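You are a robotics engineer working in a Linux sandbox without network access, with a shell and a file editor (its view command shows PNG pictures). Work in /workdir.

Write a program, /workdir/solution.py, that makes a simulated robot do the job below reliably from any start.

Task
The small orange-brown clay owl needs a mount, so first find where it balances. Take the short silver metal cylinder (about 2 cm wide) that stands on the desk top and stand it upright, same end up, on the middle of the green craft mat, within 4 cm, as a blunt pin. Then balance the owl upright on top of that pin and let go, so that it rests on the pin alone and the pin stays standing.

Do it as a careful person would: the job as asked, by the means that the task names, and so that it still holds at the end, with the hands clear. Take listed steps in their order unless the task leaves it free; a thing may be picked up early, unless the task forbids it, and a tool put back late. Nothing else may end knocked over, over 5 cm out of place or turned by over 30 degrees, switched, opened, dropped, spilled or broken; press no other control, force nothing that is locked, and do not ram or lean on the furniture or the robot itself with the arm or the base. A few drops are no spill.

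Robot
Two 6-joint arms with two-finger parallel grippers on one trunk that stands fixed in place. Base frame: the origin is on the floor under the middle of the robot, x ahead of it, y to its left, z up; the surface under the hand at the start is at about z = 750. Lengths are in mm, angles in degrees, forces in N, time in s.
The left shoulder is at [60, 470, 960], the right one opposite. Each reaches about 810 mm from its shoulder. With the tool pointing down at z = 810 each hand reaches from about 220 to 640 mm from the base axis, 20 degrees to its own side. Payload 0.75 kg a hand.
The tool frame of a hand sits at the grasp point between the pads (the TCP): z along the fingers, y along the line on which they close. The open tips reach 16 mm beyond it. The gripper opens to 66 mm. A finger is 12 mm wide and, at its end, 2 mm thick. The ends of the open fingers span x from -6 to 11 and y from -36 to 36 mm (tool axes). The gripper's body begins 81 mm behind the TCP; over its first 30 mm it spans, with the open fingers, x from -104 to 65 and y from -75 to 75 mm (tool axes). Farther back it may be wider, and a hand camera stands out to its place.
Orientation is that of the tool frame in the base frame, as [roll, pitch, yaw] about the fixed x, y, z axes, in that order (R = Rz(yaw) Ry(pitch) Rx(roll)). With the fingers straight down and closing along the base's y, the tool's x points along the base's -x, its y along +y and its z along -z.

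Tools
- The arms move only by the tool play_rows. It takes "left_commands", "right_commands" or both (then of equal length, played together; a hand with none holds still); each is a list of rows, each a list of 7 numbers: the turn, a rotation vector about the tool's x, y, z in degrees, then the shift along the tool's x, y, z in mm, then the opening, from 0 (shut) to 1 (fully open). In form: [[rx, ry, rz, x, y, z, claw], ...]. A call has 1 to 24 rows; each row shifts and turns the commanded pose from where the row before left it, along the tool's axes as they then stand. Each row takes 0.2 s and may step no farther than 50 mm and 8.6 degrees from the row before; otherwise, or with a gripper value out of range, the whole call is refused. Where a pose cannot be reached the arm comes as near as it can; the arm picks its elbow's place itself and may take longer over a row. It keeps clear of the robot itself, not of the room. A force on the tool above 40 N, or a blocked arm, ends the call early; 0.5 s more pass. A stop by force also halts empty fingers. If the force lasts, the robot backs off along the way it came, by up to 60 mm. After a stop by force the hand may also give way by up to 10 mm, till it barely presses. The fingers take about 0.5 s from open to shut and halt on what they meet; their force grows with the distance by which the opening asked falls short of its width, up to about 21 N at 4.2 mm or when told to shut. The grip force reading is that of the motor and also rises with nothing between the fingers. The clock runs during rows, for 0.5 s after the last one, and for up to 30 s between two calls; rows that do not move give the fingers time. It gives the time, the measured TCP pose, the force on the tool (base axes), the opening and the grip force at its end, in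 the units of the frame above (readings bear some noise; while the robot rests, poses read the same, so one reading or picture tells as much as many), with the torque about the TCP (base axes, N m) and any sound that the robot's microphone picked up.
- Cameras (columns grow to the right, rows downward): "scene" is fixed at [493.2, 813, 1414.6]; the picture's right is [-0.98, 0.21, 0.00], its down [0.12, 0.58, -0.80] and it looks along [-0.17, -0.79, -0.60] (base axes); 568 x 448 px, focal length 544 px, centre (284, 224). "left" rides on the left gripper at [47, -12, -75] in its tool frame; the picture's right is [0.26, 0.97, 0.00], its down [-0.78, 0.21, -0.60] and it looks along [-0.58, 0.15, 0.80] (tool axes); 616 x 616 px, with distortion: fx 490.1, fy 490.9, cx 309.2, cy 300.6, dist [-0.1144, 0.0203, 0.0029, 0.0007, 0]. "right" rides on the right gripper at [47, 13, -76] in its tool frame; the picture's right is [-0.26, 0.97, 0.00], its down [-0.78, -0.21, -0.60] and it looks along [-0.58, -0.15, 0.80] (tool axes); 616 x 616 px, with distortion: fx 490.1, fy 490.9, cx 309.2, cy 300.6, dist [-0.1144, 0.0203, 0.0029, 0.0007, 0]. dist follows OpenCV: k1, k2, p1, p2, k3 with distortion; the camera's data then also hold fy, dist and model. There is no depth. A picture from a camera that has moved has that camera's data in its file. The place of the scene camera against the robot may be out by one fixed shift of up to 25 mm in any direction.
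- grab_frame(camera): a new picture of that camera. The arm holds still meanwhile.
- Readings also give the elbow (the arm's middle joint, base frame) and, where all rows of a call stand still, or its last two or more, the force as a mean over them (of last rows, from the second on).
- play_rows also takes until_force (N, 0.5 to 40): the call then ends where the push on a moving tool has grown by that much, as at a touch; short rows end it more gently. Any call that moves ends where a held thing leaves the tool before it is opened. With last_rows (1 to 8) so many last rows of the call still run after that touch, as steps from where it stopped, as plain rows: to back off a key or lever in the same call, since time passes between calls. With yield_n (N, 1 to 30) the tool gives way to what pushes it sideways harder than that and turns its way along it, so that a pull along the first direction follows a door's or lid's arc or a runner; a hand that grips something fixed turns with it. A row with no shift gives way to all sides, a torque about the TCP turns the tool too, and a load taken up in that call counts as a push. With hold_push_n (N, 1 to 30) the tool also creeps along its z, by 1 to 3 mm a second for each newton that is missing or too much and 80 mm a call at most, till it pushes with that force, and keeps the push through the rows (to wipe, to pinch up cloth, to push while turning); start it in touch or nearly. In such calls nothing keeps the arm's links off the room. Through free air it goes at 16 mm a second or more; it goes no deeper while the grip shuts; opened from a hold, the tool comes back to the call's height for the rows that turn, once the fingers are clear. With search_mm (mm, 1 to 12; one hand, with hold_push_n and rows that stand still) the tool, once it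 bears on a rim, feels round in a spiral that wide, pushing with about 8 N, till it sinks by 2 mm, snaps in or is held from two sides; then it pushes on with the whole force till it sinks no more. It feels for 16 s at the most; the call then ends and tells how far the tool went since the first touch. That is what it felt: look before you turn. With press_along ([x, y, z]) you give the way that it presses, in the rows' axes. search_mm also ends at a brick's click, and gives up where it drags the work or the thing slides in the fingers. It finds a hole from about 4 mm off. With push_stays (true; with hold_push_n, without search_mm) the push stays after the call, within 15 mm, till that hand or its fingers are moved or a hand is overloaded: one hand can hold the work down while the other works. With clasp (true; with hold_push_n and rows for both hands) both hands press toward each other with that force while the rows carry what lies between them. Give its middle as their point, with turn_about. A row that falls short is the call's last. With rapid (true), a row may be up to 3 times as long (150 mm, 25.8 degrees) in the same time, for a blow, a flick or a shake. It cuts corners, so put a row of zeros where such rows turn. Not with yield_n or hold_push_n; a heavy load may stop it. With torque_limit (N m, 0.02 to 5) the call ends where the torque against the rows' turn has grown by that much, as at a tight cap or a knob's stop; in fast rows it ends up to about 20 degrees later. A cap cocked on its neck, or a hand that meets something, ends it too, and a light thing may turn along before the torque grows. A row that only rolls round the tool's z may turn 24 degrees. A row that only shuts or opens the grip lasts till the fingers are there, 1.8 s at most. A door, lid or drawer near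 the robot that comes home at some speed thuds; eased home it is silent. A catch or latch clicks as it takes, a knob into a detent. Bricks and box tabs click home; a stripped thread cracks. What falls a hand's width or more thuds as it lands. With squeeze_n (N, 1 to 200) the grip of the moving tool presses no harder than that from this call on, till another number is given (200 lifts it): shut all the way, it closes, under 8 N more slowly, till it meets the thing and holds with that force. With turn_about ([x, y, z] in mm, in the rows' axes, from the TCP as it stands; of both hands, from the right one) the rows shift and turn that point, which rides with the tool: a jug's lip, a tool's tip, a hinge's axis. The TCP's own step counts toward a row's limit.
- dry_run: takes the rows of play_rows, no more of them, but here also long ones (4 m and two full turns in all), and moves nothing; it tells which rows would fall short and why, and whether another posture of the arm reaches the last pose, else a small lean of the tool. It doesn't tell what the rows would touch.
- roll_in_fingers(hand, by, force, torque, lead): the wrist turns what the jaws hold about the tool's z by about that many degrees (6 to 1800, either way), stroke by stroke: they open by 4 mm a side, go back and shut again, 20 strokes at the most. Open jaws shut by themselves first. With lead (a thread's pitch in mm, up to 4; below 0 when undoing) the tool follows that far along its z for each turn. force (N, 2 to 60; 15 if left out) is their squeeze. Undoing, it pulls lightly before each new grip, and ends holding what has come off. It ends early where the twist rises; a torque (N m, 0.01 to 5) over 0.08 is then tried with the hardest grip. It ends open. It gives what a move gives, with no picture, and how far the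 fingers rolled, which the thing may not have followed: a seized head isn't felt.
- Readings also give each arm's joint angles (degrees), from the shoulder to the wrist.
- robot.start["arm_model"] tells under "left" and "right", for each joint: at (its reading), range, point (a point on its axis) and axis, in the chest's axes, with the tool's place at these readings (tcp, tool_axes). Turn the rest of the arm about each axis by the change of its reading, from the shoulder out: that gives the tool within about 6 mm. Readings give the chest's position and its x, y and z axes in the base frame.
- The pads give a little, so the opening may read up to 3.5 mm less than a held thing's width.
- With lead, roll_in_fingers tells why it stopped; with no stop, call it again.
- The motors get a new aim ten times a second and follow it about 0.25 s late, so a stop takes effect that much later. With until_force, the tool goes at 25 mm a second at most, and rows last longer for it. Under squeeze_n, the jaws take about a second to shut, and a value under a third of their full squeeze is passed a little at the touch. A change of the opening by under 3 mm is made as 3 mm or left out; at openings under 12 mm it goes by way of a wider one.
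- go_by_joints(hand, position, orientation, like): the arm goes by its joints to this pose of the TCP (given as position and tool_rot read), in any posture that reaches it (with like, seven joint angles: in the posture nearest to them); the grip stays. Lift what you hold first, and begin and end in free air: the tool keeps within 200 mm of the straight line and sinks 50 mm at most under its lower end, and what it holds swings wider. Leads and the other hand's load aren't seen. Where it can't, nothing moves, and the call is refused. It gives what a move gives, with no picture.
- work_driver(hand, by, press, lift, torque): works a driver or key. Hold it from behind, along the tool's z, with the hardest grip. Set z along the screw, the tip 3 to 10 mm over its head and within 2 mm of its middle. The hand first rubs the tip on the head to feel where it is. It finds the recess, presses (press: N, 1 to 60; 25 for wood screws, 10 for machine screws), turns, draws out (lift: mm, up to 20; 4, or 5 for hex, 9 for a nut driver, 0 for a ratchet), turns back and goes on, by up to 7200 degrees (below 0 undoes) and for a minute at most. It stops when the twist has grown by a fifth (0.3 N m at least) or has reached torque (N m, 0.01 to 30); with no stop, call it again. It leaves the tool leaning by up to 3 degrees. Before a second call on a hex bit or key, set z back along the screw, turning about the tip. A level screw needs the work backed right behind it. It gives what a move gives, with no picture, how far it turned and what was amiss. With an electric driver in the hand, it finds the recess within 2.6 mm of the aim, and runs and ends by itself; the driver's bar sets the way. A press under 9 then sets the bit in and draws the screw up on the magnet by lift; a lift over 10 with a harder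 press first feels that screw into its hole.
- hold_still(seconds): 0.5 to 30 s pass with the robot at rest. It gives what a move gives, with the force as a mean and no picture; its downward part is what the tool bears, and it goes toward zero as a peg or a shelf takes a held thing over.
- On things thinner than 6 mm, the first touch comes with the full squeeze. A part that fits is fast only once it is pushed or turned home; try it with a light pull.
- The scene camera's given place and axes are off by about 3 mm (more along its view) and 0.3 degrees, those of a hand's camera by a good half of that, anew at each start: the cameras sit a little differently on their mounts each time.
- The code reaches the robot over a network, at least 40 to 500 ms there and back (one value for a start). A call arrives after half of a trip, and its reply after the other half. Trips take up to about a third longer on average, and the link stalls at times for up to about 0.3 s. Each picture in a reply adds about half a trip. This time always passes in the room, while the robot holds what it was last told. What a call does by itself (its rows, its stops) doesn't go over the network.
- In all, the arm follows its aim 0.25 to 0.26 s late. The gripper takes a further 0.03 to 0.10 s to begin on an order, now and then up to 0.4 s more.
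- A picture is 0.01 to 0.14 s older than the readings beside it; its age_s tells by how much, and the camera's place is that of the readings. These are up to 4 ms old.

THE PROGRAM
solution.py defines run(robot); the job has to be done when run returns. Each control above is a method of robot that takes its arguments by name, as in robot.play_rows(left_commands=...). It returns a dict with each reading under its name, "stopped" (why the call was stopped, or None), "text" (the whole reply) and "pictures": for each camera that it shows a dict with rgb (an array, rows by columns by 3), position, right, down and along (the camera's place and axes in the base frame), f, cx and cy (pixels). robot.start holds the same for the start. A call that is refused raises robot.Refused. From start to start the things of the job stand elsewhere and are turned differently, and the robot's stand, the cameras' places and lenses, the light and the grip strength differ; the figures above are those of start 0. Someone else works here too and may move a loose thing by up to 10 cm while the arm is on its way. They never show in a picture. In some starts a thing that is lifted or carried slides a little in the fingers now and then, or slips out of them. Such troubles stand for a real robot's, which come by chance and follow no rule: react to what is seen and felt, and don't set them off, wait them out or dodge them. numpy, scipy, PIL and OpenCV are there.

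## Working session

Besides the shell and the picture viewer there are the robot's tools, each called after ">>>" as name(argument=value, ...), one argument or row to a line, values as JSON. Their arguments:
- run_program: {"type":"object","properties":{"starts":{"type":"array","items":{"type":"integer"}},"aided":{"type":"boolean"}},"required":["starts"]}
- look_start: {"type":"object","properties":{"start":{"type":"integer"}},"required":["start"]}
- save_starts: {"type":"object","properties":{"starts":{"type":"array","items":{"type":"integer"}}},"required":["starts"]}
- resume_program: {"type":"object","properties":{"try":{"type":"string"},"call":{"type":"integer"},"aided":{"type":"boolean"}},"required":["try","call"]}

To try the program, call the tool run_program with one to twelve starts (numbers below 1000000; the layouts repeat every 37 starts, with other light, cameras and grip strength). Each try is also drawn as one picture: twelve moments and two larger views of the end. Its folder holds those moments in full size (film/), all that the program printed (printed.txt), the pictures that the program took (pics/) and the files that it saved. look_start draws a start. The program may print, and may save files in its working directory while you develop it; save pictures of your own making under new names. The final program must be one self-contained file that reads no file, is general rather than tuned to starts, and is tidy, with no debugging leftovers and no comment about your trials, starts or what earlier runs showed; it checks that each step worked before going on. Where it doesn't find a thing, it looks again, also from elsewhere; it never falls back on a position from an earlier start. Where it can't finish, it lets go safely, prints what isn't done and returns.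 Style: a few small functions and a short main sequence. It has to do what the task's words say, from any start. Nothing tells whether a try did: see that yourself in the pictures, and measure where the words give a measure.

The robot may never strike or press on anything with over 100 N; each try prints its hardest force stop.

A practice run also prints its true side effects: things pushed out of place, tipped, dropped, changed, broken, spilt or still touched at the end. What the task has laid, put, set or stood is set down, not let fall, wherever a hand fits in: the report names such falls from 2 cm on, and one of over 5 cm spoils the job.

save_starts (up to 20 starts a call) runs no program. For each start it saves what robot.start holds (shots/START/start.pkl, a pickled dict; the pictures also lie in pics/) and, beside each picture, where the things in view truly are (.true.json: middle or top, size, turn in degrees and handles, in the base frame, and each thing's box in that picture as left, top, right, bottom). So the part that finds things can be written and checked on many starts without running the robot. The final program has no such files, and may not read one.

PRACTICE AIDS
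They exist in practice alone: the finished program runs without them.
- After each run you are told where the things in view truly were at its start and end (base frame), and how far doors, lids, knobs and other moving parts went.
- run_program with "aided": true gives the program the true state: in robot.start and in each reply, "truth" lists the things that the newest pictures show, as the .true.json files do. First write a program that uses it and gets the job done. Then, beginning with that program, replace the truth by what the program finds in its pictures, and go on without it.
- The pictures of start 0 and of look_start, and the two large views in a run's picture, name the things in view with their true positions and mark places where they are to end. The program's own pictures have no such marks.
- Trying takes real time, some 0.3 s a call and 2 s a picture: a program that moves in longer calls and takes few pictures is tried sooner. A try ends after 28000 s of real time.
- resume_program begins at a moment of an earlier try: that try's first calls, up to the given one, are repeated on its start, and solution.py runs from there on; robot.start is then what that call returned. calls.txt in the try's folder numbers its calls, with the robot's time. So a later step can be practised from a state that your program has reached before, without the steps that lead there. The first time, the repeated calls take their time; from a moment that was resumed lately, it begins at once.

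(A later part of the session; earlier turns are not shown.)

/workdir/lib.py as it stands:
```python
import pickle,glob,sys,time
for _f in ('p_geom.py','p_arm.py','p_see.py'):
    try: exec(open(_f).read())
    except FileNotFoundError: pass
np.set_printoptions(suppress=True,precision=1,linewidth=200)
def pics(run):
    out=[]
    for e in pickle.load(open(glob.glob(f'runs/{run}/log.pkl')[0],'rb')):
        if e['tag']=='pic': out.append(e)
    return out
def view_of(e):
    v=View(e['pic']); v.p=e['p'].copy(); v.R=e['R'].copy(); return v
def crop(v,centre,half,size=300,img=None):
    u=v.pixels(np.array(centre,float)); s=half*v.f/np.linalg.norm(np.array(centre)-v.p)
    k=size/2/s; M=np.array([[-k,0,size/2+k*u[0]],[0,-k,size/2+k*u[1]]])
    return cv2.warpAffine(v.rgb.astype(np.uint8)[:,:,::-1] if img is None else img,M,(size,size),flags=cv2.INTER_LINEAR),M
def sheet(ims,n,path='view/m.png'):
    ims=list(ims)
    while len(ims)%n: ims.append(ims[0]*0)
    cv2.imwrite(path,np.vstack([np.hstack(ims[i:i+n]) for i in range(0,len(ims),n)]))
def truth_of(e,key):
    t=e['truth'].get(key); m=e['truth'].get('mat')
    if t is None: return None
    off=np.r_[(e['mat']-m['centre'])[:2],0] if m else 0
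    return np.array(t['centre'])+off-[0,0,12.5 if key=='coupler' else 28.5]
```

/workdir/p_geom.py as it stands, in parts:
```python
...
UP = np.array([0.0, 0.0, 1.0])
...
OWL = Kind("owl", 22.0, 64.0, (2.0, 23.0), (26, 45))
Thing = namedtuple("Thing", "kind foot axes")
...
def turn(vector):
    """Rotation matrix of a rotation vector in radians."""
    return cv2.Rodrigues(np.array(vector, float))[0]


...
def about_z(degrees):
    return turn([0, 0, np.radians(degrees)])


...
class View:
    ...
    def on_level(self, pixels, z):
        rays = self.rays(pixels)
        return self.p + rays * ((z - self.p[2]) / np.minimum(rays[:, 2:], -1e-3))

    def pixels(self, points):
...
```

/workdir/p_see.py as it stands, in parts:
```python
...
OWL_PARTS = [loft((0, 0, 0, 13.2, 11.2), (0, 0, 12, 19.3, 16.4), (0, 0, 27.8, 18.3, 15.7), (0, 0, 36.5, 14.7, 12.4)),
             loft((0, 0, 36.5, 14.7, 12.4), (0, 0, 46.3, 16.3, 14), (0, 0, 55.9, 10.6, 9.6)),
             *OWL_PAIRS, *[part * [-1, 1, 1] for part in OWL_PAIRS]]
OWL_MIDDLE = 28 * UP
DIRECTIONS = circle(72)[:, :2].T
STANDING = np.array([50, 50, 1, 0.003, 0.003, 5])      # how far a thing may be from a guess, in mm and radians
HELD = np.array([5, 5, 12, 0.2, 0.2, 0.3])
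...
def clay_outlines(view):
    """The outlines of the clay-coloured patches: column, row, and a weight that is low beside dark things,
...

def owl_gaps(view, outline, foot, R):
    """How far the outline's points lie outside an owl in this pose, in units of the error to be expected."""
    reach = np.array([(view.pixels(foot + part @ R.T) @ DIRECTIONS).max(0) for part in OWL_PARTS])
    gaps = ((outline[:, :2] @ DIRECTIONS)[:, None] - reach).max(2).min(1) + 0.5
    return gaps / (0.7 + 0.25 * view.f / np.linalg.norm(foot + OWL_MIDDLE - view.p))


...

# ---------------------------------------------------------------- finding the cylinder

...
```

>>> run_program(
  starts=[4,8,11,13,15,17],
  aided=true,
)

```text
start 4: the program ran to its end; ended at 147 s after 149 calls; force stops 0; side effects: none; picture: runs/023_start4/film.png
truly, at the start (base frame, mm): shaft coupler middle [303.0, 169.0, 762.0], turned 1.0 degrees; green craft mat middle [545.0, 22.0, 751.0], turned -90.0 degrees; clay owl middle [332.0, -144.0, 778.0], turned 110.0 degrees; motor mount middle [399.0, 340.0, 758.0], turned -90.0 degrees; computer mouse middle [365.0, -328.0, 765.0], turned -96.0 degrees; filament tube middle [556.0, -394.0, 1097.0]
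truly, at the end (base frame, mm): shaft coupler middle [538.0, 21.0, 764.0], turned 100.0 degrees; green craft mat middle [545.0, 22.0, 751.0], turned -90.0 degrees; clay owl middle [540.0, 20.0, 805.0], turned 126.0 degrees; filament tube middle [556.0, -394.0, 1097.0]; computer mouse middle [365.0, -328.0, 765.0], turned -96.0 degrees; motor mount middle [399.0, 340.0, 758.0], turned -90.0 degrees; belt tension knob middle [305.0, -587.0, 800.0], turned to 0.0 degrees (shut 0.0, open 360.0); desk printer print head middle [537.0, -554.0, 924.0], slid to 0.0 (shut 0.0, open 140.0); short black lead middle [289.0, -586.0, 752.0]; laptop lid middle [390.0, 620.0, 774.0], turned to -0.0 degrees (shut 0.0, open 115.0); print head cable middle [596.0, -597.0, 1103.0]; desk printer gantry middle [591.0, -554.0, 896.0], slid to -0.0 (shut 0.0, open 240.0); black build plate middle [530.0, -599.0, 854.0], turned -90.0 degrees; desk printer bed middle [538.0, -597.0, 846.0], slid to 0.0 (shut 0.0, open 110.0)
truly, parts that move: laptop lid turns from 0 (shut) to 115 (open) degrees: -0 at the start, -0 to -0 on the way, -0 at the end; belt tension knob turns from 0 (shut) to 360 (open) degrees: 0 at the start, 0 to 0 on the way, 0 at the end; desk printer print head slides from 0 (shut) to 140 (open) mm: 0 at the start, 0 to 0 on the way, 0 at the end; desk printer gantry slides from 0 (shut) to 240 (open) mm: -0 at the start, -0 to -0 on the way, -0 at the end; desk printer bed slides from 0 (shut) to 110 (open) mm: 0 at the start, 0 to 0 on the way, 0 at the end; green organiser box right clip turns from 0 (shut) to 80 (open) degrees: 0 at the start, 0 to 0 on the way, 0 at the end; green organiser box lid turns from 0 (shut) to 110 (open) degrees: -0 at the start, -0 to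 -0 on the way, -0 at the end; green organiser box left clip turns from 0 (shut) to 80 (open) degrees: 0 at the start, 0 to 0 on the way, 0 at the end
Done: the owl rests on the cylinder in the middle of the mat.

start 8: the program ran to its end; ended at 166 s after 140 calls; force stops 0; side effects: none; picture: runs/023_start8/film.png
truly, at the start (base frame, mm): shaft coupler middle [376.0, 156.0, 762.0], turned 13.0 degrees; green craft mat middle [595.0, 22.0, 751.0], turned -90.0 degrees; clay owl middle [340.0, -165.0, 778.0], turned 131.0 degrees; motor mount middle [449.0, 340.0, 758.0], turned -90.0 degrees; computer mouse middle [415.0, -328.0, 765.0], turned -96.0 degrees; laptop lid middle [440.0, 620.0, 774.0], turned to -0.0 degrees (shut 0.0, open 115.0); laptop middle [440.0, 620.0, 758.0], turned -90.0 degrees; filament tube middle [606.0, -394.0, 1097.0]; usb hub middle [650.0, 580.0, 765.0], turned -90.0 degrees; usb cable middle [794.0, 374.0, 753.0]
truly, at the end (base frame, mm): shaft coupler middle [587.0, 19.0, 764.0], turned 72.0 degrees; green craft mat middle [595.0, 22.0, 751.0], turned -90.0 degrees; clay owl middle [588.0, 18.0, 805.0], turned 151.0 degrees; computer mouse middle [415.0, -328.0, 765.0], turned -96.0 degrees; filament tube middle [606.0, -394.0, 1097.0]; motor mount middle [449.0, 340.0, 758.0], turned -90.0 degrees; belt tension knob middle [355.0, -587.0, 800.0], turned to 0.0 degrees (shut 0.0, open 360.0); short black lead middle [339.0, -586.0, 752.0]; desk printer print head middle [587.0, -554.0, 924.0], slid to 0.0 (shut 0.0, open 140.0)
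truly, parts that move: laptop lid turns from 0 (shut) to 115 (open) degrees: -0 at the start, -0 to -0 on the way, -0 at the end; belt tension knob turns from 0 (shut) to 360 (open) degrees: 0 at the start, 0 to 0 on the way, 0 at the end; desk printer print head slides from 0 (shut) to 140 (open) mm: 0 at the start, 0 to 0 on the way, 0 at the end; desk printer gantry slides from 0 (shut) to 240 (open) mm: -0 at the start, -0 to -0 on the way, -0 at the end; desk printer bed slides from 0 (shut) to 110 (open) mm: 0 at the start, 0 to 0 on the way, 0 at the end; green organiser box right clip turns from 0 (shut) to 80 (open) degrees: 0 at the start, 0 to 0 on the way, 0 at the end; green organiser box left clip turns from 0 (shut) to 80 (open) degrees: 0 at the start, 0 to 0 on the way, 0 at the end; green organiser box lid turns from 0 (shut) to 110 (open) degrees: -0 at the start, -0 to -0 on the way, -0 at the end
Done: the owl rests on the cylinder in the middle of the mat.

start 11: the program ran to its end; ended at 189 s after 165 calls; force stops 0; side effects: none; picture: runs/023_start11/film.png
truly, at the start (base frame, mm): shaft coupler middle [341.0, 106.0, 762.0], turned 154.0 degrees; green craft mat middle [595.0, 22.0, 751.0], turned -90.0 degrees; clay owl middle [347.0, -149.0, 778.0], turned -68.0 degrees; motor mount middle [449.0, 340.0, 758.0], turned -90.0 degrees; computer mouse middle [415.0, -328.0, 765.0], turned -96.0 degrees; filament tube middle [606.0, -394.0, 1097.0]
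truly, at the end (base frame, mm): shaft coupler middle [589.0, 21.0, 764.0], turned -133.0 degrees; green craft mat middle [595.0, 22.0, 751.0], turned -90.0 degrees; clay owl middle [590.0, 21.0, 805.0], turned -29.0 degrees; computer mouse middle [415.0, -328.0, 765.0], turned -96.0 degrees; filament tube middle [606.0, -394.0, 1097.0]; motor mount middle [449.0, 340.0, 758.0], turned -90.0 degrees; belt tension knob middle [355.0, -587.0, 800.0], turned to 0.0 degrees (shut 0.0, open 360.0); short black lead middle [339.0, -586.0, 752.0]; desk printer print head middle [587.0, -554.0, 924.0], slid to 0.0 (shut 0.0, open 140.0)
truly, parts that move: belt tension knob turns from 0 (shut) to 360 (open) degrees: 0 at the start, 0 to 0 on the way, 0 at the end; desk printer print head slides from 0 (shut) to 140 (open) mm: 0 at the start, 0 to 0 on the way, 0 at the end; laptop lid turns from 0 (shut) to 115 (open) degrees: -0 at the start, -0 to -0 on the way, -0 at the end; desk printer gantry slides from 0 (shut) to 240 (open) mm: -0 at the start, -0 to -0 on the way, -0 at the end; desk printer bed slides from 0 (shut) to 110 (open) mm: 0 at the start, 0 to 0 on the way, 0 at the end; green organiser box right clip turns from 0 (shut) to 80 (open) degrees: 0 at the start, 0 to 0 on the way, 0 at the end; green organiser box left clip turns from 0 (shut) to 80 (open) degrees: 0 at the start, 0 to 0 on the way, 0 at the end; green organiser box lid turns from 0 (shut) to 110 (open) degrees: -0 at the start, -0 to -0 on the way, -0 at the end
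Trouble: the cylinder is not where it was
Done: the owl rests on the cylinder in the middle of the mat.

start 13: the program ran to its end; ended at 254 s after 252 calls; force stops 0; side effects: none; picture: runs/023_start13/film.png
truly, at the start (base frame, mm): shaft coupler middle [285.0, 147.0, 762.0], turned -78.0 degrees; green craft mat middle [545.0, 22.0, 751.0], turned -90.0 degrees; clay owl middle [268.0, 35.0, 778.0], turned 169.0 degrees; motor mount middle [399.0, 340.0, 758.0], turned -90.0 degrees; laptop lid middle [390.0, 620.0, 774.0], turned to -0.0 degrees (shut 0.0, open 115.0); usb stick middle [600.0, 580.0, 803.0], turned -90.0 degrees; laptop middle [390.0, 620.0, 758.0], turned -90.0 degrees; usb hub middle [600.0, 580.0, 765.0], turned -90.0 degrees; computer mouse middle [365.0, -328.0, 765.0], turned -96.0 degrees; filament tube middle [556.0, -394.0, 1097.0]; usb cable middle [744.0, 374.0, 753.0]
truly, at the end (base frame, mm): shaft coupler middle [536.0, 22.0, 764.0], turned 34.0 degrees; green craft mat middle [545.0, 22.0, 751.0], turned -90.0 degrees; clay owl middle [537.0, 22.0, 805.0], turned -137.0 degrees; filament tube middle [556.0, -394.0, 1097.0]; computer mouse middle [365.0, -328.0, 765.0], turned -96.0 degrees; motor mount middle [399.0, 340.0, 758.0], turned -90.0 degrees; desk printer print head middle [537.0, -554.0, 924.0], slid to 0.0 (shut 0.0, open 140.0); short black lead middle [289.0, -586.0, 752.0]; laptop lid middle [390.0, 620.0, 774.0], turned to -0.0 degrees (shut 0.0, open 115.0); desk printer gantry middle [591.0, -554.0, 896.0], slid to -0.0 (shut 0.0, open 240.0); black build plate middle [530.0, -599.0, 854.0], turned -90.0 degrees; desk printer bed middle [538.0, -597.0, 846.0],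 slid to 0.0 (shut 0.0, open 110.0)
truly, parts that move: laptop lid turns from 0 (shut) to 115 (open) degrees: -0 at the start, -0 to -0 on the way, -0 at the end; desk printer print head slides from 0 (shut) to 140 (open) mm: 0 at the start, 0 to 0 on the way, 0 at the end; desk printer gantry slides from 0 (shut) to 240 (open) mm: -0 at the start, -0 to -0 on the way, -0 at the end; desk printer bed slides from 0 (shut) to 110 (open) mm: 0 at the start, 0 to 0 on the way, 0 at the end; belt tension knob turns from 0 (shut) to 360 (open) degrees: 0 at the start, 0 to 0 on the way, 0 at the end; green organiser box right clip turns from 0 (shut) to 80 (open) degrees: 0 at the start, 0 to 0 on the way, 0 at the end; green organiser box lid turns from 0 (shut) to 110 (open) degrees: -0 at the start, -0 to -0 on the way, -0 at the end; green organiser box left clip turns from 0 (shut) to 80 (open) degrees: 0 at the start, 0 to 0 on the way, 0 at the end
Trouble: the cylinder is not where it was
Trouble: the owl is not seen as it should sit in the hand
Trouble: the owl has slid in the fingers
Done: the owl rests on the cylinder in the middle of the mat.

start 15: the program ran to its end; ended at 213 s after 204 calls; force stops 0; side effects: none; picture: runs/023_start15/film.png
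truly, at the start (base frame, mm): shaft coupler middle [253.0, 86.0, 762.0], turned 53.0 degrees; green craft mat middle [495.0, -28.0, 751.0], turned -90.0 degrees; clay owl middle [235.0, -35.0, 778.0], turned 51.0 degrees; motor mount middle [349.0, 290.0, 758.0], turned -90.0 degrees; filament tube middle [506.0, -444.0, 1097.0]; computer mouse middle [315.0, -378.0, 765.0], turned -96.0 degrees; feeder tube middle [655.0, -385.0, 1129.0]
truly, at the end (base frame, mm): shaft coupler middle [486.0, -32.0, 764.0], turned 125.0 degrees; green craft mat middle [496.0, -28.0, 751.0], turned -90.0 degrees; clay owl middle [485.0, -28.0, 805.0], turned -36.0 degrees; filament tube middle [506.0, -444.0, 1097.0]; computer mouse middle [315.0, -378.0, 765.0], turned -96.0 degrees; motor mount middle [349.0, 290.0, 758.0], turned -90.0 degrees; laptop lid middle [340.0, 570.0, 774.0], turned to -0.0 degrees (shut 0.0, open 115.0); desk printer print head middle [487.0, -604.0, 924.0], slid to 0.0 (shut 0.0, open 140.0); feeder tube middle [655.0, -385.0, 1129.0]; belt tension knob middle [255.0, -637.0, 800.0], turned to 0.0 degrees (shut 0.0, open 360.0); desk printer gantry middle [541.0, -604.0, 896.0], slid to -0.0 (shut 0.0, open 240.0); print head cable middle [546.0, -646.0, 1103.0]; short black lead middle [239.0, -636.0, 752.0]
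truly, parts that move: laptop lid turns from 0 (shut) to 115 (open) degrees: -0 at the start, -0 to -0 on the way, -0 at the end; desk printer print head slides from 0 (shut) to 140 (open) mm: 0 at the start, 0 to 0 on the way, 0 at the end; belt tension knob turns from 0 (shut) to 360 (open) degrees: 0 at the start, 0 to 0 on the way, 0 at the end; desk printer gantry slides from 0 (shut) to 240 (open) mm: -0 at the start, -0 to -0 on the way, -0 at the end; desk printer bed slides from 0 (shut) to 110 (open) mm: 0 at the start, 0 to 0 on the way, 0 at the end; green organiser box right clip turns from 0 (shut) to 80 (open) degrees: 0 at the start, 0 to 0 on the way, 0 at the end; green organiser box lid turns from 0 (shut) to 110 (open) degrees: -0 at the start, -0 to -0 on the way, -0 at the end; green organiser box left clip turns from 0 (shut) to 80 (open) degrees: 0 at the start, 0 to 0 on the way, 0 at the end
Trouble: the cylinder is not where it was
Trouble: the owl has slid in the fingers
Done: the owl rests on the cylinder in the middle of the mat.

start 17: the program ran to its end; ended at 358 s after 289 calls; force stops 0; side effects: none; picture: runs/023_start17/film.png
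truly, at the start (base frame, mm): shaft coupler middle [227.0, 93.0, 762.0], turned 169.0 degrees; green craft mat middle [495.0, 22.0, 751.0], turned -90.0 degrees; clay owl middle [213.0, -145.0, 778.0], turned -141.0 degrees; motor mount middle [349.0, 340.0, 758.0], turned -90.0 degrees; computer mouse middle [315.0, -328.0, 765.0], turned -96.0 degrees; usb cable middle [694.0, 374.0, 753.0]
truly, at the end (base frame, mm): shaft coupler middle [489.0, 21.0, 764.0], turned -70.0 degrees; green craft mat middle [495.0, 22.0, 751.0], turned -90.0 degrees; clay owl middle [490.0, 22.0, 805.0], turned 96.0 degrees; filament tube middle [506.0, -394.0, 1097.0]; computer mouse middle [315.0, -328.0, 765.0], turned -96.0 degrees; motor mount middle [349.0, 340.0, 758.0], turned -90.0 degrees; belt tension knob middle [255.0, -587.0, 800.0], turned to 0.0 degrees (shut 0.0, open 360.0); desk printer gantry middle [541.0, -554.0, 896.0], slid to -0.0 (shut 0.0, open 240.0); feeder tube middle [655.0, -335.0, 1129.0]; short black lead middle [239.0, -586.0, 752.0]; laptop lid middle [340.0, 620.0, 774.0], turned to -0.0 degrees (shut 0.0, open 115.0); black build plate middle [480.0, -599.0, 854.0], turned -90.0 degrees; desk printer bed middle [488.0, -597.0, 846.0], slid to 0.0 (shut 0.0, open 110.0)
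truly, parts that move: laptop lid turns from 0 (shut) to 115 (open) degrees: -0 at the start, -0 to -0 on the way, -0 at the end; belt tension knob turns from 0 (shut) to 360 (open) degrees: 0 at the start, 0 to 0 on the way, 0 at the end; desk printer gantry slides from 0 (shut) to 240 (open) mm: -0 at the start, -0 to -0 on the way, -0 at the end; desk printer bed slides from 0 (shut) to 110 (open) mm: 0 at the start, 0 to 0 on the way, 0 at the end; desk printer print head slides from 0 (shut) to 140 (open) mm: 0 at the start, 0 to 0 on the way, 0 at the end; green organiser box left clip turns from 0 (shut) to 80 (open) degrees: 0 at the start, 0 to 0 on the way, 0 at the end; green organiser box right clip turns from 0 (shut) to 80 (open) degrees: 0 at the start, 0 to 0 on the way, 0 at the end; green organiser box lid turns from 0 (shut) to 110 (open) degrees: -0 at the start, -0 to -0 on the way, -0 at the end
Trouble: the cylinder is not where it was
Trouble: the cylinder is not where it was
Trouble: the cylinder is not where it was
Trouble: the cylinder is not where it was
Trouble: the cylinder is not where it was
Trouble: the cylinder is not where it was
Done: the owl rests on the cylinder in the middle of the mat.
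```

```bash
cd /workdir && grep -v ' go ' runs/023_start17/say.txt | cut -c1-190 | head -60
```

```text
look 0 l grid [ 0.1 -0.  -0.  -1.8 -1.3 -2.7] [-1.5  4.3  0.6] {'coupler': ([227.0, 93.0, 762.0], 0), 'owl': ([213.0, -145.0, 778.0], 0)}
look 1 r grid [ 0.1 -0.  -0.  -2.1 -0.2 -4.2] [0.5 5.7 2.7] {'coupler': ([227.0, 93.0, 762.0], 0), 'owl': ([213.0, -145.0, 778.0], 0)}
  find cylinder 1.14 ('err', array([0.7, 1. , 1.5]))
  find cylinder 1.13 ('err', array([ 0.9, -1.2,  1.5]))
  find owl 0.93 ('err', array([1.8, 5. , 1.4]))
  find owl 0.98 ('err', array([ 0.9, -0.7,  1.6]))
plan 4.1 left tilt 22 heading -160 -58 via [0. 0. 0.]
look 2 l grid [ 0.3 -0.  -0.  -1.9 -1.2 -2.4] [-2.2  2.9 -0.5] {'coupler': ([227.0, 93.0, 762.0], 0), 'owl': ([213.0, -145.0, 778.0], 0)}
  find cylinder 1.14 ('err', array([ 1.6, -0.2,  0.5]))
look 3 l grid [ 0.4 -0.1 -0.1 -1.9 -1.1 -2.2] [-2.5  1.8 -0.9] {'coupler': ([209.0, 37.0, 763.0], 0), 'owl': ([213.0, -145.0, 778.0], 0)}
  find cylinder 0.27 None
TROUBLE the cylinder is not where it was
look 4 l grid [ 0.4 -0.1 -0.1 -1.8 -1.  -2.2] [-1.8  3.2 -0.8] {'coupler': ([199.0, 4.0, 762.0], 0), 'owl': ([213.0, -145.0, 778.0], 0)}
look 5 r grid [ 0.1 -0.  -0.  -2.1 -0.2 -4.2] [0.6 5.7 2.3] {'coupler': ([199.0, 4.0, 762.0], 0), 'owl': ([213.0, -145.0, 778.0], 0)}
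  find cylinder 1.11 ('err', array([0.7, 1.2, 1.5]))
  find cylinder 1.10 ('err', array([ 0.9, -1.2,  1.5]))
  find owl 0.92 ('err', array([0.7, 3.3, 1.4]))
  find owl 0.98 ('err', array([ 0.9, -0.7,  1.5]))
plan 15.9 left tilt 22 heading -170 -58 via [70.  0.  0.]
look 6 l NOGRID [ 0.4 -0.1 -0.1 -1.8 -1.  -2.2] [-1.8  3.2 -0.8] {'coupler': ([199.0, 4.0, 762.0], 0), 'owl': ([213.0, -145.0, 778.0], 0)}
  find cylinder 1.09 ('err', array([2. , 1.1, 0.5]))
look 7 l NOGRID [ 0.4 -0.1 -0.1 -1.8 -1.  -2.2] [-1.8  3.2 -0.8] {'coupler': ([199.0, 4.0, 762.0], 0), 'owl': ([213.0, -145.0, 778.0], 0)}
  find cylinder 0.88 ('err', array([2.7, 1.8, 0.5]))
look 8 l NOGRID [ 0.4 -0.1 -0.1 -1.8 -1.  -2.2] [-1.8  3.2 -0.8] {'coupler': ([199.0, 4.0, 762.0], 0), 'owl': ([213.0, -145.0, 778.0], 0)}
  find cylinder 0.47 None
TROUBLE the cylinder is not where it was
look 9 l grid [ 0.4 -0.1 -0.1 -1.8 -1.  -2.3] [-1.9  2.9 -0.8] {'coupler': ([199.0, 4.0, 762.0], 0), 'owl': ([213.0, -145.0, 778.0], 0)}
look 10 r grid [ 0.1 -0.  -0.  -2.1 -0.2 -4.2] [0.5 5.7 2.3] {'coupler': ([199.0, 4.0, 762.0], 0), 'owl': ([213.0, -145.0, 778.0], 0)}
  find cylinder 1.10 ('err', array([0.4, 1.3, 1.5]))
  find cylinder 1.11 ('err', array([ 0.6, -1.2,  1.5]))
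  find owl 0.94 ('err', array([0.7, 3.2, 1.4]))
  find owl 0.98 ('err', array([ 1. , -0.9,  1.6]))
plan 17.3 left tilt 22 heading -180 -58 via [70.  0.  0.]
look 11 l NOGRID [ 0.4 -0.1 -0.1 -1.8 -1.  -2.3] [-1.9  2.9 -0.8] {'coupler': ([199.0, 4.0, 762.0], 0), 'owl': ([213.0, -145.0, 778.0], 0)}
  find cylinder 1.05 ('err', array([1.7, 1.3, 0.5]))
look 12 l NOGRID [ 0.4 -0.1 -0.1 -1.8 -1.  -2.3] [-1.9  2.9 -0.8] {'coupler': ([199.0, 4.0, 762.0], 0), 'owl': ([213.0, -145.0, 778.0], 0)}
  find cylinder 0.70 ('err', array([2.8, 1.3, 0.5]))
look 13 l NOGRID [ 0.4 -0.1 -0.1 -1.8 -1.  -2.3] [-1.9  2.9 -0.8] {'coupler': ([199.0, 4.0, 762.0], 0), 'owl': ([213.0, -145.0, 778.0], 0)}
  find cylinder 0.40 None
TROUBLE the cylinder is not where it was
look 14 l grid [ 0.5 -0.1 -0.1 -1.8 -1.  -2.3] [-2.1  3.  -0.7] {'coupler': ([199.0, 4.0, 762.0], 0), 'owl': ([213.0, -145.0, 778.0], 0)}
look 15 r grid [ 0.1 -0.  -0.  -2.1 -0.2 -4.2] [0.3 5.7 2.4] {'coupler': ([199.0, 4.0, 762.0], 0), 'owl': ([213.0, -145.0, 778.0], 0)}
  find cylinder 1.10 ('err', array([0.6, 1.5, 1.5]))
  find cylinder 1.11 ('err', array([ 0.9, -1.2,  1.5]))
  find owl 0.96 ('err', array([0.8, 3.4, 1.4]))
  find owl 0.97 ('err', array([ 1. , -0.7,  1.5]))
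plan 13.6 left tilt 22 heading -170 -58 via [70.  0.  0.]
look 16 l NOGRID [ 0.5 -0.1 -0.1 -1.8 -1.  -2.3] [-2.1  3.  -0.7] {'coupler': ([199.0, 4.0, 762.0], 0), 'owl': ([213.0, -145.0, 778.0], 0)}
  find cylinder 1.05 ('err', array([1.3, 0.8, 0.5]))
look 17 l NOGRID [ 0.5 -0.1 -0.1 -1.8 -1.  -2.3] [-2.1  3.  -0.7] {'coupler': ([199.0, 4.0, 762.0], 0), 'owl': ([213.0, -145.0, 778.0], 0)}
  find cylinder 0.90 ('err', array([1.6, 2. , 0.5]))
look 18 l NOGRID [ 0.5 -0.1 -0.1 -1.8 -1.  -2.3] [-2.1  3.  -0.7] {'coupler': ([199.0, 4.0, 762.0], 0), 'owl': ([213.0, -145.0, 778.0], 0)}
  find cylinder 0.45 None
TROUBLE the cylinder is not where it was
look 19 l grid [ 0.5 -0.2 -0.2 -1.8 -1.  -2.3] [-1.9  2.8 -1. ] {'coupler': ([199.0, 4.0, 762.0], 0), 'owl': ([213.0, -145.0, 778.0], 0)}
look 20 r grid [ 0.1 -0.  -0.  -2.1 -0.2 -4.2] [0.3 5.6 2.6] {'coupler': ([199.0, 4.0, 762.0], 0), 'owl': ([213.0, -145.0, 778.0], 0)}
  find cylinder 1.12 ('err', array([0.6, 1.3, 1.5]))
  find cylinder 1.11 ('err', array([ 0.7, -1.2,  1.5]))
  find owl 0.96 ('err', array([0.8, 3.9, 1.4]))
  find owl 0.98 ('err', array([ 1. , -0.9,  1.5]))
```

```bash
cd /workdir && for s in 4 8 11 13 15; do echo == $s; grep -E -B3 'TROUBLE' runs/023_start$s/say.txt | cut -c1-190; grep -E 'agree|owl-pin' runs/023_start$s/say.txt; done
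```

```text
== 4
  agree [6.5 2.4 2.4 3.8 3.7 2.2 5.2 2.8 2.6]
  owl-pin [-25.2  55.3  -5.8] lean [ 0.5 -0.5] | true [-25.  55.  -5.] 0
  owl-pin [-24.7  56.3  10. ] lean [ 0.4 -0.4] | true [-24.  56.  11.] 0
  owl-pin [-24.5  56.8  13. ] lean [ 0.9 -0.9] | true [-24.  56.  14.] 0
  owl-pin [-1.5  1.   8.6] lean [0.5 0. ] | true [-1.  1.  9.] 0
  owl-pin [-2.3  1.   1.4] lean [ 0.7 -0.1] | true [-1.  1.  2.] 1
  owl-pin [ 1.  -1.2  0.1] lean [0.4 0.6] | true [ 2. -1.  0.] 0
== 8
  agree [7.2 3.5 3.2 3.1 3.6 3.4 5.3 2.7 3.4]
  owl-pin [-26.4  55.3  -8.8] lean [1.1 0.1] | true [-26.  56.  -8.] 1
  owl-pin [-27.3  55.4  14.1] lean [1.3 0.7] | true [-26.  56.  15.] 1
  owl-pin [-0.1 -0.3 12. ] lean [ 1.5 -0.1] | true [ 1.  0. 13.] 1
  owl-pin [ 1.7 -1.3  7.2] lean [1.2 0.3] | true [ 3. -1.  8.] 1
  owl-pin [1.7 0.7 4.1] lean [ 0.9 -0.1] | true [3. 1. 5.] 1
  owl-pin [ 0.6 -0.3 -0.3] lean [ 0.9 -0.2] | true [1. 0. 0.] 0
== 11
    19.7 l go [391.2 139.4 818. ] err [ 1.3  0.3 -0.1] F [4.0, -1.0, 4.1] w 66.0
look 3 l grid [ 0.  -0.  -0.   0.8 -0.9 -0.1] [-2.7 -0.5 -1.3] {'coupler': ([388.0, 129.0, 762.0], 0), 'owl': ([347.0, -149.0, 778.0], 0)}
  find cylinder 0.39 None
TROUBLE the cylinder is not where it was
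  agree [7.5 2.9 3.  3.8 3.3 2.2 5.4 2.8 3.4]
  owl-pin [-35.1  45.2 -10.7] lean [-0.1  0.3] | true [-35.  46. -10.] 1
  owl-pin [-38.4  46.8  10.6] lean [0.5 0.2] | true [-38.  47.  11.] 1
  owl-pin [-2.1  0.9  9.9] lean [ 1.6 -0.3] | true [-1.  1. 10.] 1
  owl-pin [1.  0.1 2.2] lean [ 0.8 -0. ] | true [2. 0. 3.] 1
  owl-pin [ 0.7 -0.2 -0. ] lean [ 1.2 -0.2] | true [2. 0. 1.] 1
== 13
    19.7 l go [306.4 156.6 785. ] err [ 0.7  0.2 -0.4] F [5.0, -1.6, 5.7] w 66.1
look 4 l NOGRID [-0.5  0.1  0.1  2.9  1.1 -3.5] [ 2.  -4.3  0.9] {'coupler': ([267.0, 244.0, 762.0], 0), 'owl': ([268.0, 35.0, 778.0], 0)}
  find cylinder 0.35 None
TROUBLE the cylinder is not where it was
--
   130.2 l go [456.6  48.4 790.8] err [ 0.6  1.4 -0.5] F [-14.5, 13.9, 2.4] w 38.0
look 34 l grid [-0.5  0.   0.   2.8  1.4 -3.6] [ 4.6 -2.6  0.6] {'coupler': ([536.0, 22.0, 764.0], 0), 'owl': ([461.0, 59.0, 797.0], 2)}
  held NONE ([461.0, 59.0, 797.0], 2)
TROUBLE the owl is not seen as it should sit in the hand
--
   167.0 l go [456.3  46.2 792.8] err [ 0.1 -0.8  3. ] F [-2.5, 3.8, -9.4] w 35.7
look 40 l grid [-0.8  0.1  0.1  2.7  1.  -3.6] [5.4 0.8 1.4] {'coupler': ([536.0, 22.0, 764.0], 0), 'owl': ([461.0, 54.0, 781.0], 1)}
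  held owl w 35.7 slid [  0.8  -0.5 -19.2] foot z 0.6 lean 2 ('err', array([0.7, 0.6, 0.1]), 1)
TROUBLE the owl has slid in the fingers
  agree [4.8 2.5 2.3 3.8 3.8 1.4 3.  2.8 3.8]
  owl-pin [-43.5  40.  -11.1] lean [-1.2 -0.2] | true [-43.  40. -11.] 1
  owl-pin [-43.8  40.3  10. ] lean [-0.6 -0.3] | true [-43.  40.  10.] 1
  owl-pin [-1.5  1.2 10.3] lean [ 0.5 -1.3] | true [-1.  0. 11.] 1
  owl-pin [ 1.1 -1.   2.2] lean [-0.2 -0.9] | true [ 2. -2.  3.] 1
  owl-pin [ 1.8 -2.   2. ] lean [-0.5 -0.5] | true [ 2. -3.  2.] 1
  owl-pin [ 1.6 -2.   2.9] lean [-0.5 -0.4] | true [ 2. -3.  3.] 1
  owl-pin [ 1.4 -1.8  6.1] lean [-0.1 -0.6] | true [ 2. -2.  7.] 1
  owl-pin [2. 0. 2.] lean [-0.2 -0.3] | true [ 3. -1.  3.] 1
  owl-pin [ 0.7 -0.1  0.9] lean [-0.8  0.2] | true [1. 0. 1.] 1
== 15
    20.0 l go [280.   85.1 785. ] err [ 0.1 -0.6 -0.1] F [4.1, -1.8, 5.1] w 66.0
look 4 l grid [-0.1 -0.  -0.   0.6 -1.7  1. ] [-7.2  0.6 -1.9] {'coupler': ([262.0, 173.0, 762.0], 0), 'owl': ([235.0, -35.0, 778.0], 0)}
  find cylinder 0.28 None
TROUBLE the cylinder is not where it was
--
   116.4 r go [300.8 -73.9 791.8] err [-0.7 -0.  -0.1] F [-3.4, -5.2, 5.0] w 37.8
look 27 r grid [ 0.6 -0.  -0.  -0.9 -1.   3.1] [ 1.4 -4.4  2. ] {'coupler': ([486.0, -32.0, 764.0], 0), 'owl': ([296.0, -49.0, 779.0], 1)}
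  held owl w 37.8 slid [  0.5   2.5 -18.1] foot z -2.1 lean 1 ('err', array([ 0.4, -0.5, -0.6]), 1)
TROUBLE the owl has slid in the fingers
  agree [8.1 0.7 3.6 2.8 0.7 4.6 2.8 4.1 4. ]
  owl-pin [-23.8 -51.1  -7.5] lean [-0.2 -0.1] | true [-24. -51.  -7.] 1
  owl-pin [-25.  -52.4  15.5] lean [-0.1  0.1] | true [-25. -52.  16.] 0
  owl-pin [-4.6  3.  11.5] lean [0.3 0.2] | true [-4.  4. 12.] 0
  owl-pin [-0.  -0.7  4.5] lean [-0.   0.3] | true [0. 0. 6.] 0
  owl-pin [-1.1  3.1 -0.3] lean [-0.1 -0. ] | true [-1.  4.  1.] 0
```

```bash
cd /workdir && cat > sh_pics.py <<'E'
from lib import *
ims=[]
for a in sys.argv[1:]:
    run,i=a.split(':'); e=pics(run)[int(i)]
    im=e['pic']['rgb'][:,:,::-1].copy(); v=view_of(e)
    for c in clay_outlines(v):
        for x,y,w in c: im[int(y),int(x)]=(255,255,0) if w>0.5 else (255,0,255)
    cv2.putText(im,a,(5,20),0,0.6,(0,255,255),2); ims.append(cv2.resize(im,(500,500),interpolation=cv2.INTER_AREA))
sheet(ims,min(3,len(ims)))
E
python3 sh_pics.py 023_start17:7 023_start17:8 023_start13:33 023_start13:34 023_start13:40 023_start13:50; grep -n -E 'held|agree' runs/023_start13/say.txt | tail -22 | cut -c1-150
```

```text
92:  held owl w 38.0 slid [-1.6 -0.7 -0.3] foot z 16.2 lean 3 ('err', array([ 1.9,  0.7, -0.3]), 1)
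95:  held owl w 38.0 slid [-1.  -0.3 -0.4] foot z 17.2 lean 2 ('err', array([ 1.4,  0.3, -0.3]), 1)
98:  held owl w 38.0 slid [-1.3 -0.8 -0.3] foot z 14.3 lean 1 ('err', array([ 0.6, -0.3, -1.2]), 2)
101:  held owl w 38.0 slid [-1.7 -1.  -0.2] foot z 16.9 lean 1 ('err', array([ 0.9,  0.3, -0.6]), 2)
104:  held owl w 38.0 slid [-0.4 -1.5 -0.1] foot z 17.1 lean 3 ('err', array([ 0.6,  0.5, -0.4]), 2)
107:  held owl w 38.0 slid [-0.7 -1.7 -0.4] foot z 16.5 lean 2 ('err', array([ 1.2, -0.3, -1. ]), 2)
110:  held owl w 38.0 slid [-1.  -1.3  0.6] foot z 19.0 lean 1 ('err', array([0.9, 0.6, 0.5]), 2)
113:  held NONE ([461.0, 59.0, 797.0], 2)
138:  held owl w 35.7 slid [  0.8  -0.5 -19.2] foot z 0.6 lean 2 ('err', array([0.7, 0.6, 0.1]), 1)
160:  held owl w 38.8 slid [-1.2  0.   1.3] foot z 18.3 lean 1 ('err', array([ 0.1,  0.6, -0.2]), 1)
163:  held owl w 38.8 slid [-1.1  0.3  1. ] foot z 16.8 lean 1 ('err', array([-0.1,  1.1,  0.3]), 1)
166:  held owl w 38.8 slid [-1.2  0.7  0.8] foot z 14.0 lean 1 ('err', array([-0.3,  0.3,  0.5]), 1)
171:  agree [4.8 2.5 2.3 3.8 3.8 1.4 3.  2.8 3.8]
174:  held owl w 38.8 slid [0.5 0.2 0.9] foot z 13.9 lean 1 ('err', array([0.2, 0.2, 0.4]), 1)
180:  held owl w 38.8 slid [-0.8 -0.3  1.5] foot z 35.0 lean 1 ('err', array([0. , 0.2, 0.5]), 1)
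186:  held owl w 38.8 slid [-1.3  0.3  1.3] foot z 35.3 lean 1 ('err', array([ 0.9,  0.6, -0.2]), 1)
191:  held owl w 38.8 slid [-0.8  0.3  0.7] foot z 27.2 lean 1 ('err', array([ 0.1,  0.6, -0.3]), 1)
196:  held owl w 38.8 slid [-1.1 -0.   0.9] foot z 27.0 lean 1 ('err', array([0.7, 0.8, 0.5]), 1)
201:  held owl w 38.8 slid [-1.1 -0.1  1.3] foot z 27.9 lean 1 ('err', array([0.5, 0.9, 0.4]), 1)
206:  held owl w 38.8 slid [-1.2  0.2  1. ] foot z 31.1 lean 1 ('err', array([ 0.4, -0.1, -0.4]), 1)
211:  held owl w 38.8 slid [-1.1  0.5  0.6] foot z 27.0 lean 0 ('err', array([-0. ,  0.9, -0.5]), 1)
216:  held owl w 38.8 slid [-1.1 -0.1  1.4] foot z 25.9 lean 1 ('err', array([0.4, 0.1, 0.4]), 1)
```

View /workdir/view/m.png

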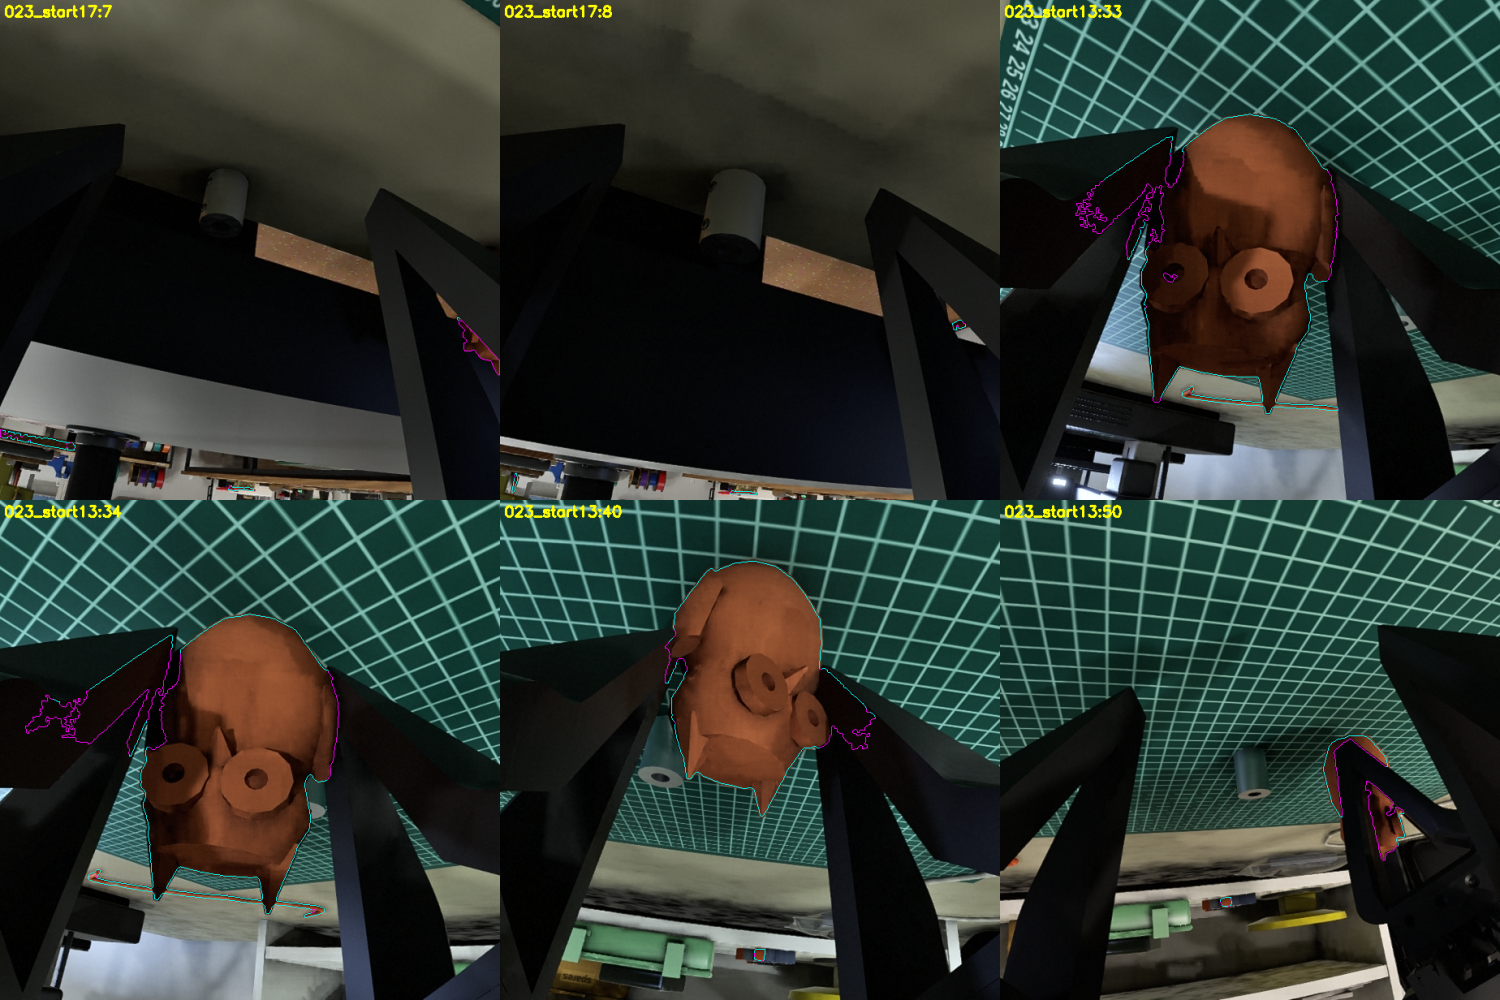

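```bash
cd /workdir && python3 - <<'E'
s=open('p_see.py').read()
a=s.index('def owl_gaps('); b=s.index('# ---------------------------------------------------------------- finding the cylinder')
s=s[:a]+'''def owl_reach(view, foot, R):
    """How far each part of an owl in this pose reaches in each direction of the picture."""
    return np.array([(view.pixels(foot + part @ R.T) @ DIRECTIONS).max(0) for part in OWL_PARTS])


def owl_gaps(view, outline, foot, R):
    """How far the outline's points lie outside an owl in this pose, in units of the error to be expected."""
    gaps = ((outline[:, :2] @ DIRECTIONS)[:, None] - owl_reach(view, foot, R)).max(2).min(1) + 0.5
    return gaps / (0.7 + 0.25 * view.f / np.linalg.norm(foot + OWL_MIDDLE - view.p))


def fit_owl(sights, foot, R, play):
    """Fit the owl to pairs of view and outline. Gives the mean share of its rim that is seen, and the owl."""
    def pose(x):
        axes = turn(x[3:]) @ R
        return foot + x[:3] + (R - axes) @ OWL_MIDDLE, axes

    def misses(x, scale):
        return np.concatenate([scale * np.arctan(owl_gaps(view, outline, *pose(x)) / scale) * outline[:, 2] / 2
                               for view, outline in thinned] + [x / play])

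    thinned, x = [(view, outline[::len(outline) // 200 + 1]) for view, outline in sights], np.zeros(6)
    for scale in 12, 4, 1.2:
        x = least_squares(misses, x, args=[scale], x_scale=[1] * 3 + [0.05] * 3, ftol=1e-3).x
    shares = [outline[abs(owl_gaps(view, outline, *pose(x))) < 2, 2].sum()
              / (2 * np.pi * owl_reach(view, *pose(x)).max(0).mean()) for view, outline in sights]
    fit_owl.shares = shares
    return np.mean(shares), Thing(OWL, *pose(x))


def best(fits):
    return max(fits, key=lambda fit: fit[0], default=(0, None))


def find_owl(view, near, reach):
    """The owl that stands within reach of near and about as high, or None."""
    fits = []
    for outline in clay_outlines(view):
        foot = view.on_level(outline[:, :2].mean(0), near[2] + OWL_MIDDLE[2])[0] - OWL_MIDDLE
        size = np.sqrt(cv2.contourArea(np.float32(outline[:, :2]))) * np.linalg.norm(foot - view.p) / view.f
        if 28 < size < 80 and np.linalg.norm(foot - near) < reach + 15:
            fits += [fit_owl([(view, outline)], foot, about_z(yaw), STANDING) for yaw in range(0, 360, 60)]
    share, owl = best(fits)
    find_owl.score = share; find_owl.fits = fits
    return owl if share > 0.6 and abs(owl.foot[2] - near[2]) < 10 else None


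def track_owl(views, owl):
    """How well an owl that is held about so fits these views, and that owl."""
    outlines = [np.vstack(clay_outlines(view) + [np.zeros((1, 3))]) for view in views]
    sights = [(view, outline[owl_gaps(view, outline, owl.foot, owl.axes) < 30]) for view, outline in zip(views, outlines)]
    if min(outline[:, 2].sum() for _, outline in sights) < 60:
        return 0, owl
    return best(fit_owl(sights, owl.foot - drop * UP, owl.axes, HELD) for drop in (0, 7))


'''+s[b:]
open('p_see.py','w').write(s)
E
cat > t_owl.py <<'E'
from lib import *
# standing owl: true and false scores
for run in sys.argv[1:]:
  for d in sorted(glob.glob(f'runs/{run}*')):
    tr=[];fa=[]
    for i,e in enumerate(pics(d[5:])):
        o=truth_of(e,'owl'); v=view_of(e)
        if o is None or e['width']<60: continue
        high=v.p[2]>1000; dist=np.linalg.norm(v.p-o)
        if o[2]>757 and not high: continue
        u=v.pixels(o+28*UP)
        if not high and (dist>260 or abs(u[0]-308)>120): continue
        f=find_owl(v,np.r_[e['mat'][:2]-[150,0],751],400) if high and o[2]<757 else find_owl(v,np.r_[o[:2]+[4,-3],round(o[2])],30)
        good=[s for s,t in find_owl.fits if np.linalg.norm(t.foot-o)<8]; bad=[s for s,t in find_owl.fits if np.linalg.norm(t.foot-o)>30]
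        tr.append('%d%s:%.2f'%(i,'h' if high else '',max(good,default=0))); 
        if bad: fa.append('%d:%.2f'%(i,max(bad)))
    print(d[5:],' '.join(tr),'| false',' '.join(fa))
E
python3 t_owl.py 023 013_start1
```

```text
023_start11 0h:0.84 1h:0.82 4h:0.83 5h:0.83 19h:0.81 20h:0.81 21:0.86 22:0.84 23:0.71 45h:0.86 46h:0.80 | false 0:0.58 1:0.26 4:0.28 5:0.29 19:0.52 20:0.23
023_start13 0h:0.58 1h:0.73 4:0.67 5h:0.61 6h:0.73 22h:0.66 23h:0.72 24:0.67 25:0.66 26:0.69 35h:0.85 36h:0.87 37:0.91 38:0.92 39:0.93 41h:0.87 42h:0.85 43:0.93 44:0.94 45:0.93 70h:0.84 71h:0.84 | false 0:0.16 5:0.15 22:0.16 35:0.18 41:0.15
023_start15 0h:0.64 1h:0.63 4:0.58 5h:0.58 6h:0.61 19h:0.62 20h:0.57 21:0.48 22:0.57 23:0.51 28h:0.87 29h:0.81 30:0.80 31:0.73 32:0.76 54h:0.88 55h:0.84 | false 0:0.15 1:0.30 5:0.44 6:0.33 19:0.49 20:0.32 28:0.16 29:0.34
023_start17 0h:0.46 1h:0.40 4h:0.45 5h:0.48 9h:0.46 10h:0.45 14h:0.49 15h:0.41 19h:0.49 20h:0.46 24h:0.46 25h:0.47 29h:0.47 30h:0.42 48h:0.41 49h:0.46 50:0.36 51:0.37 52:0.36 80h:0.88 81h:0.83 | false 0:0.18 4:0.15 14:0.16 19:0.15 24:0.16 29:0.15 48:0.16
023_start4 0h:0.80 1h:0.80 16h:0.83 17h:0.81 18:0.77 19:0.77 20:0.74 44h:0.84 45h:0.76 | false 0:0.15 16:0.15
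023_start8 0h:0.78 1h:0.84 13h:0.80 14h:0.84 15:0.90 16:0.74 17:0.73 41h:0.84 42h:0.79 | false 0:0.37 13:0.51
013_start1 0h:0.80 1h:0.81 12h:0.81 13h:0.80 14:0.67 15:0.63 16:0.58 43h:0.87 44h:0.77 | false 0:0.16 12:0.16
```

```bash
cd /workdir && python3 - <<'E'
s=open('p_see.py').read()
s=s.replace('''    shares = [outline[abs(owl_gaps(view, outline, *pose(x))) < 2, 2].sum()
              / (2 * np.pi * owl_reach(view, *pose(x)).max(0).mean()) for view, outline in sights]
''','''    shares = [(abs(owl_gaps(view, outline, *pose(x))) < 2).sum() / (2 * np.pi * owl_reach(view, *pose(x)).max(0).mean())
              for view, outline in sights]
''')
open('p_see.py','w').write(s)
E
python3 t_owl.py 023 013_start1; python3 sh_pics.py 023_start11:0 023_start8:13 023_start15:19
```

```text
023_start11 0h:0.84 1h:0.89 4h:0.84 5h:0.89 19h:0.81 20h:0.89 21:0.94 22:0.99 23:0.98 45h:0.86 46h:0.80 | false 0:0.69 1:0.26 4:0.30 5:0.30 19:0.63 20:0.24
023_start13 0h:0.87 1h:0.90 4:0.89 5h:0.86 6h:0.89 22h:0.88 23h:0.88 24:0.93 25:0.91 26:0.87 35h:0.85 36h:0.87 37:0.91 38:0.94 39:0.94 41h:0.87 42h:0.85 43:0.93 44:0.94 45:0.93 70h:0.84 71h:0.84 | false 0:0.16 5:0.15 22:0.16 35:0.18 41:0.15
023_start15 0h:0.91 1h:0.88 4:0.81 5h:0.88 6h:0.88 19h:0.86 20h:0.89 21:0.86 22:0.93 23:0.85 28h:0.87 29h:0.87 30:0.94 31:0.93 32:0.88 54h:0.88 55h:0.84 | false 0:0.15 1:0.32 5:0.48 6:0.37 19:0.64 20:0.37 28:0.16 29:0.40
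023_start17 0h:0.67 1h:0.90 4h:0.67 5h:0.90 9h:0.68 10h:0.89 14h:0.71 15h:0.88 19h:0.70 20h:0.90 24h:0.72 25h:0.89 29h:0.69 30h:0.88 48h:0.66 49h:0.89 50:0.84 51:0.90 52:0.87 80h:0.88 81h:0.83 | false 0:0.18 4:0.15 14:0.16 19:0.15 24:0.16 29:0.15 48:0.16
023_start4 0h:0.84 1h:0.89 16h:0.85 17h:0.90 18:0.92 19:0.94 20:0.99 44h:0.84 45h:0.77 | false 0:0.15 16:0.15
023_start8 0h:0.78 1h:0.90 13h:0.80 14h:0.91 15:0.93 16:0.93 17:0.96 41h:0.84 42h:0.79 | false 0:0.38 13:0.57
013_start1 0h:0.84 1h:0.91 12h:0.85 13h:0.89 14:0.85 15:0.89 16:0.89 43h:0.87 44h:0.77 | false 0:0.16 12:0.16
```

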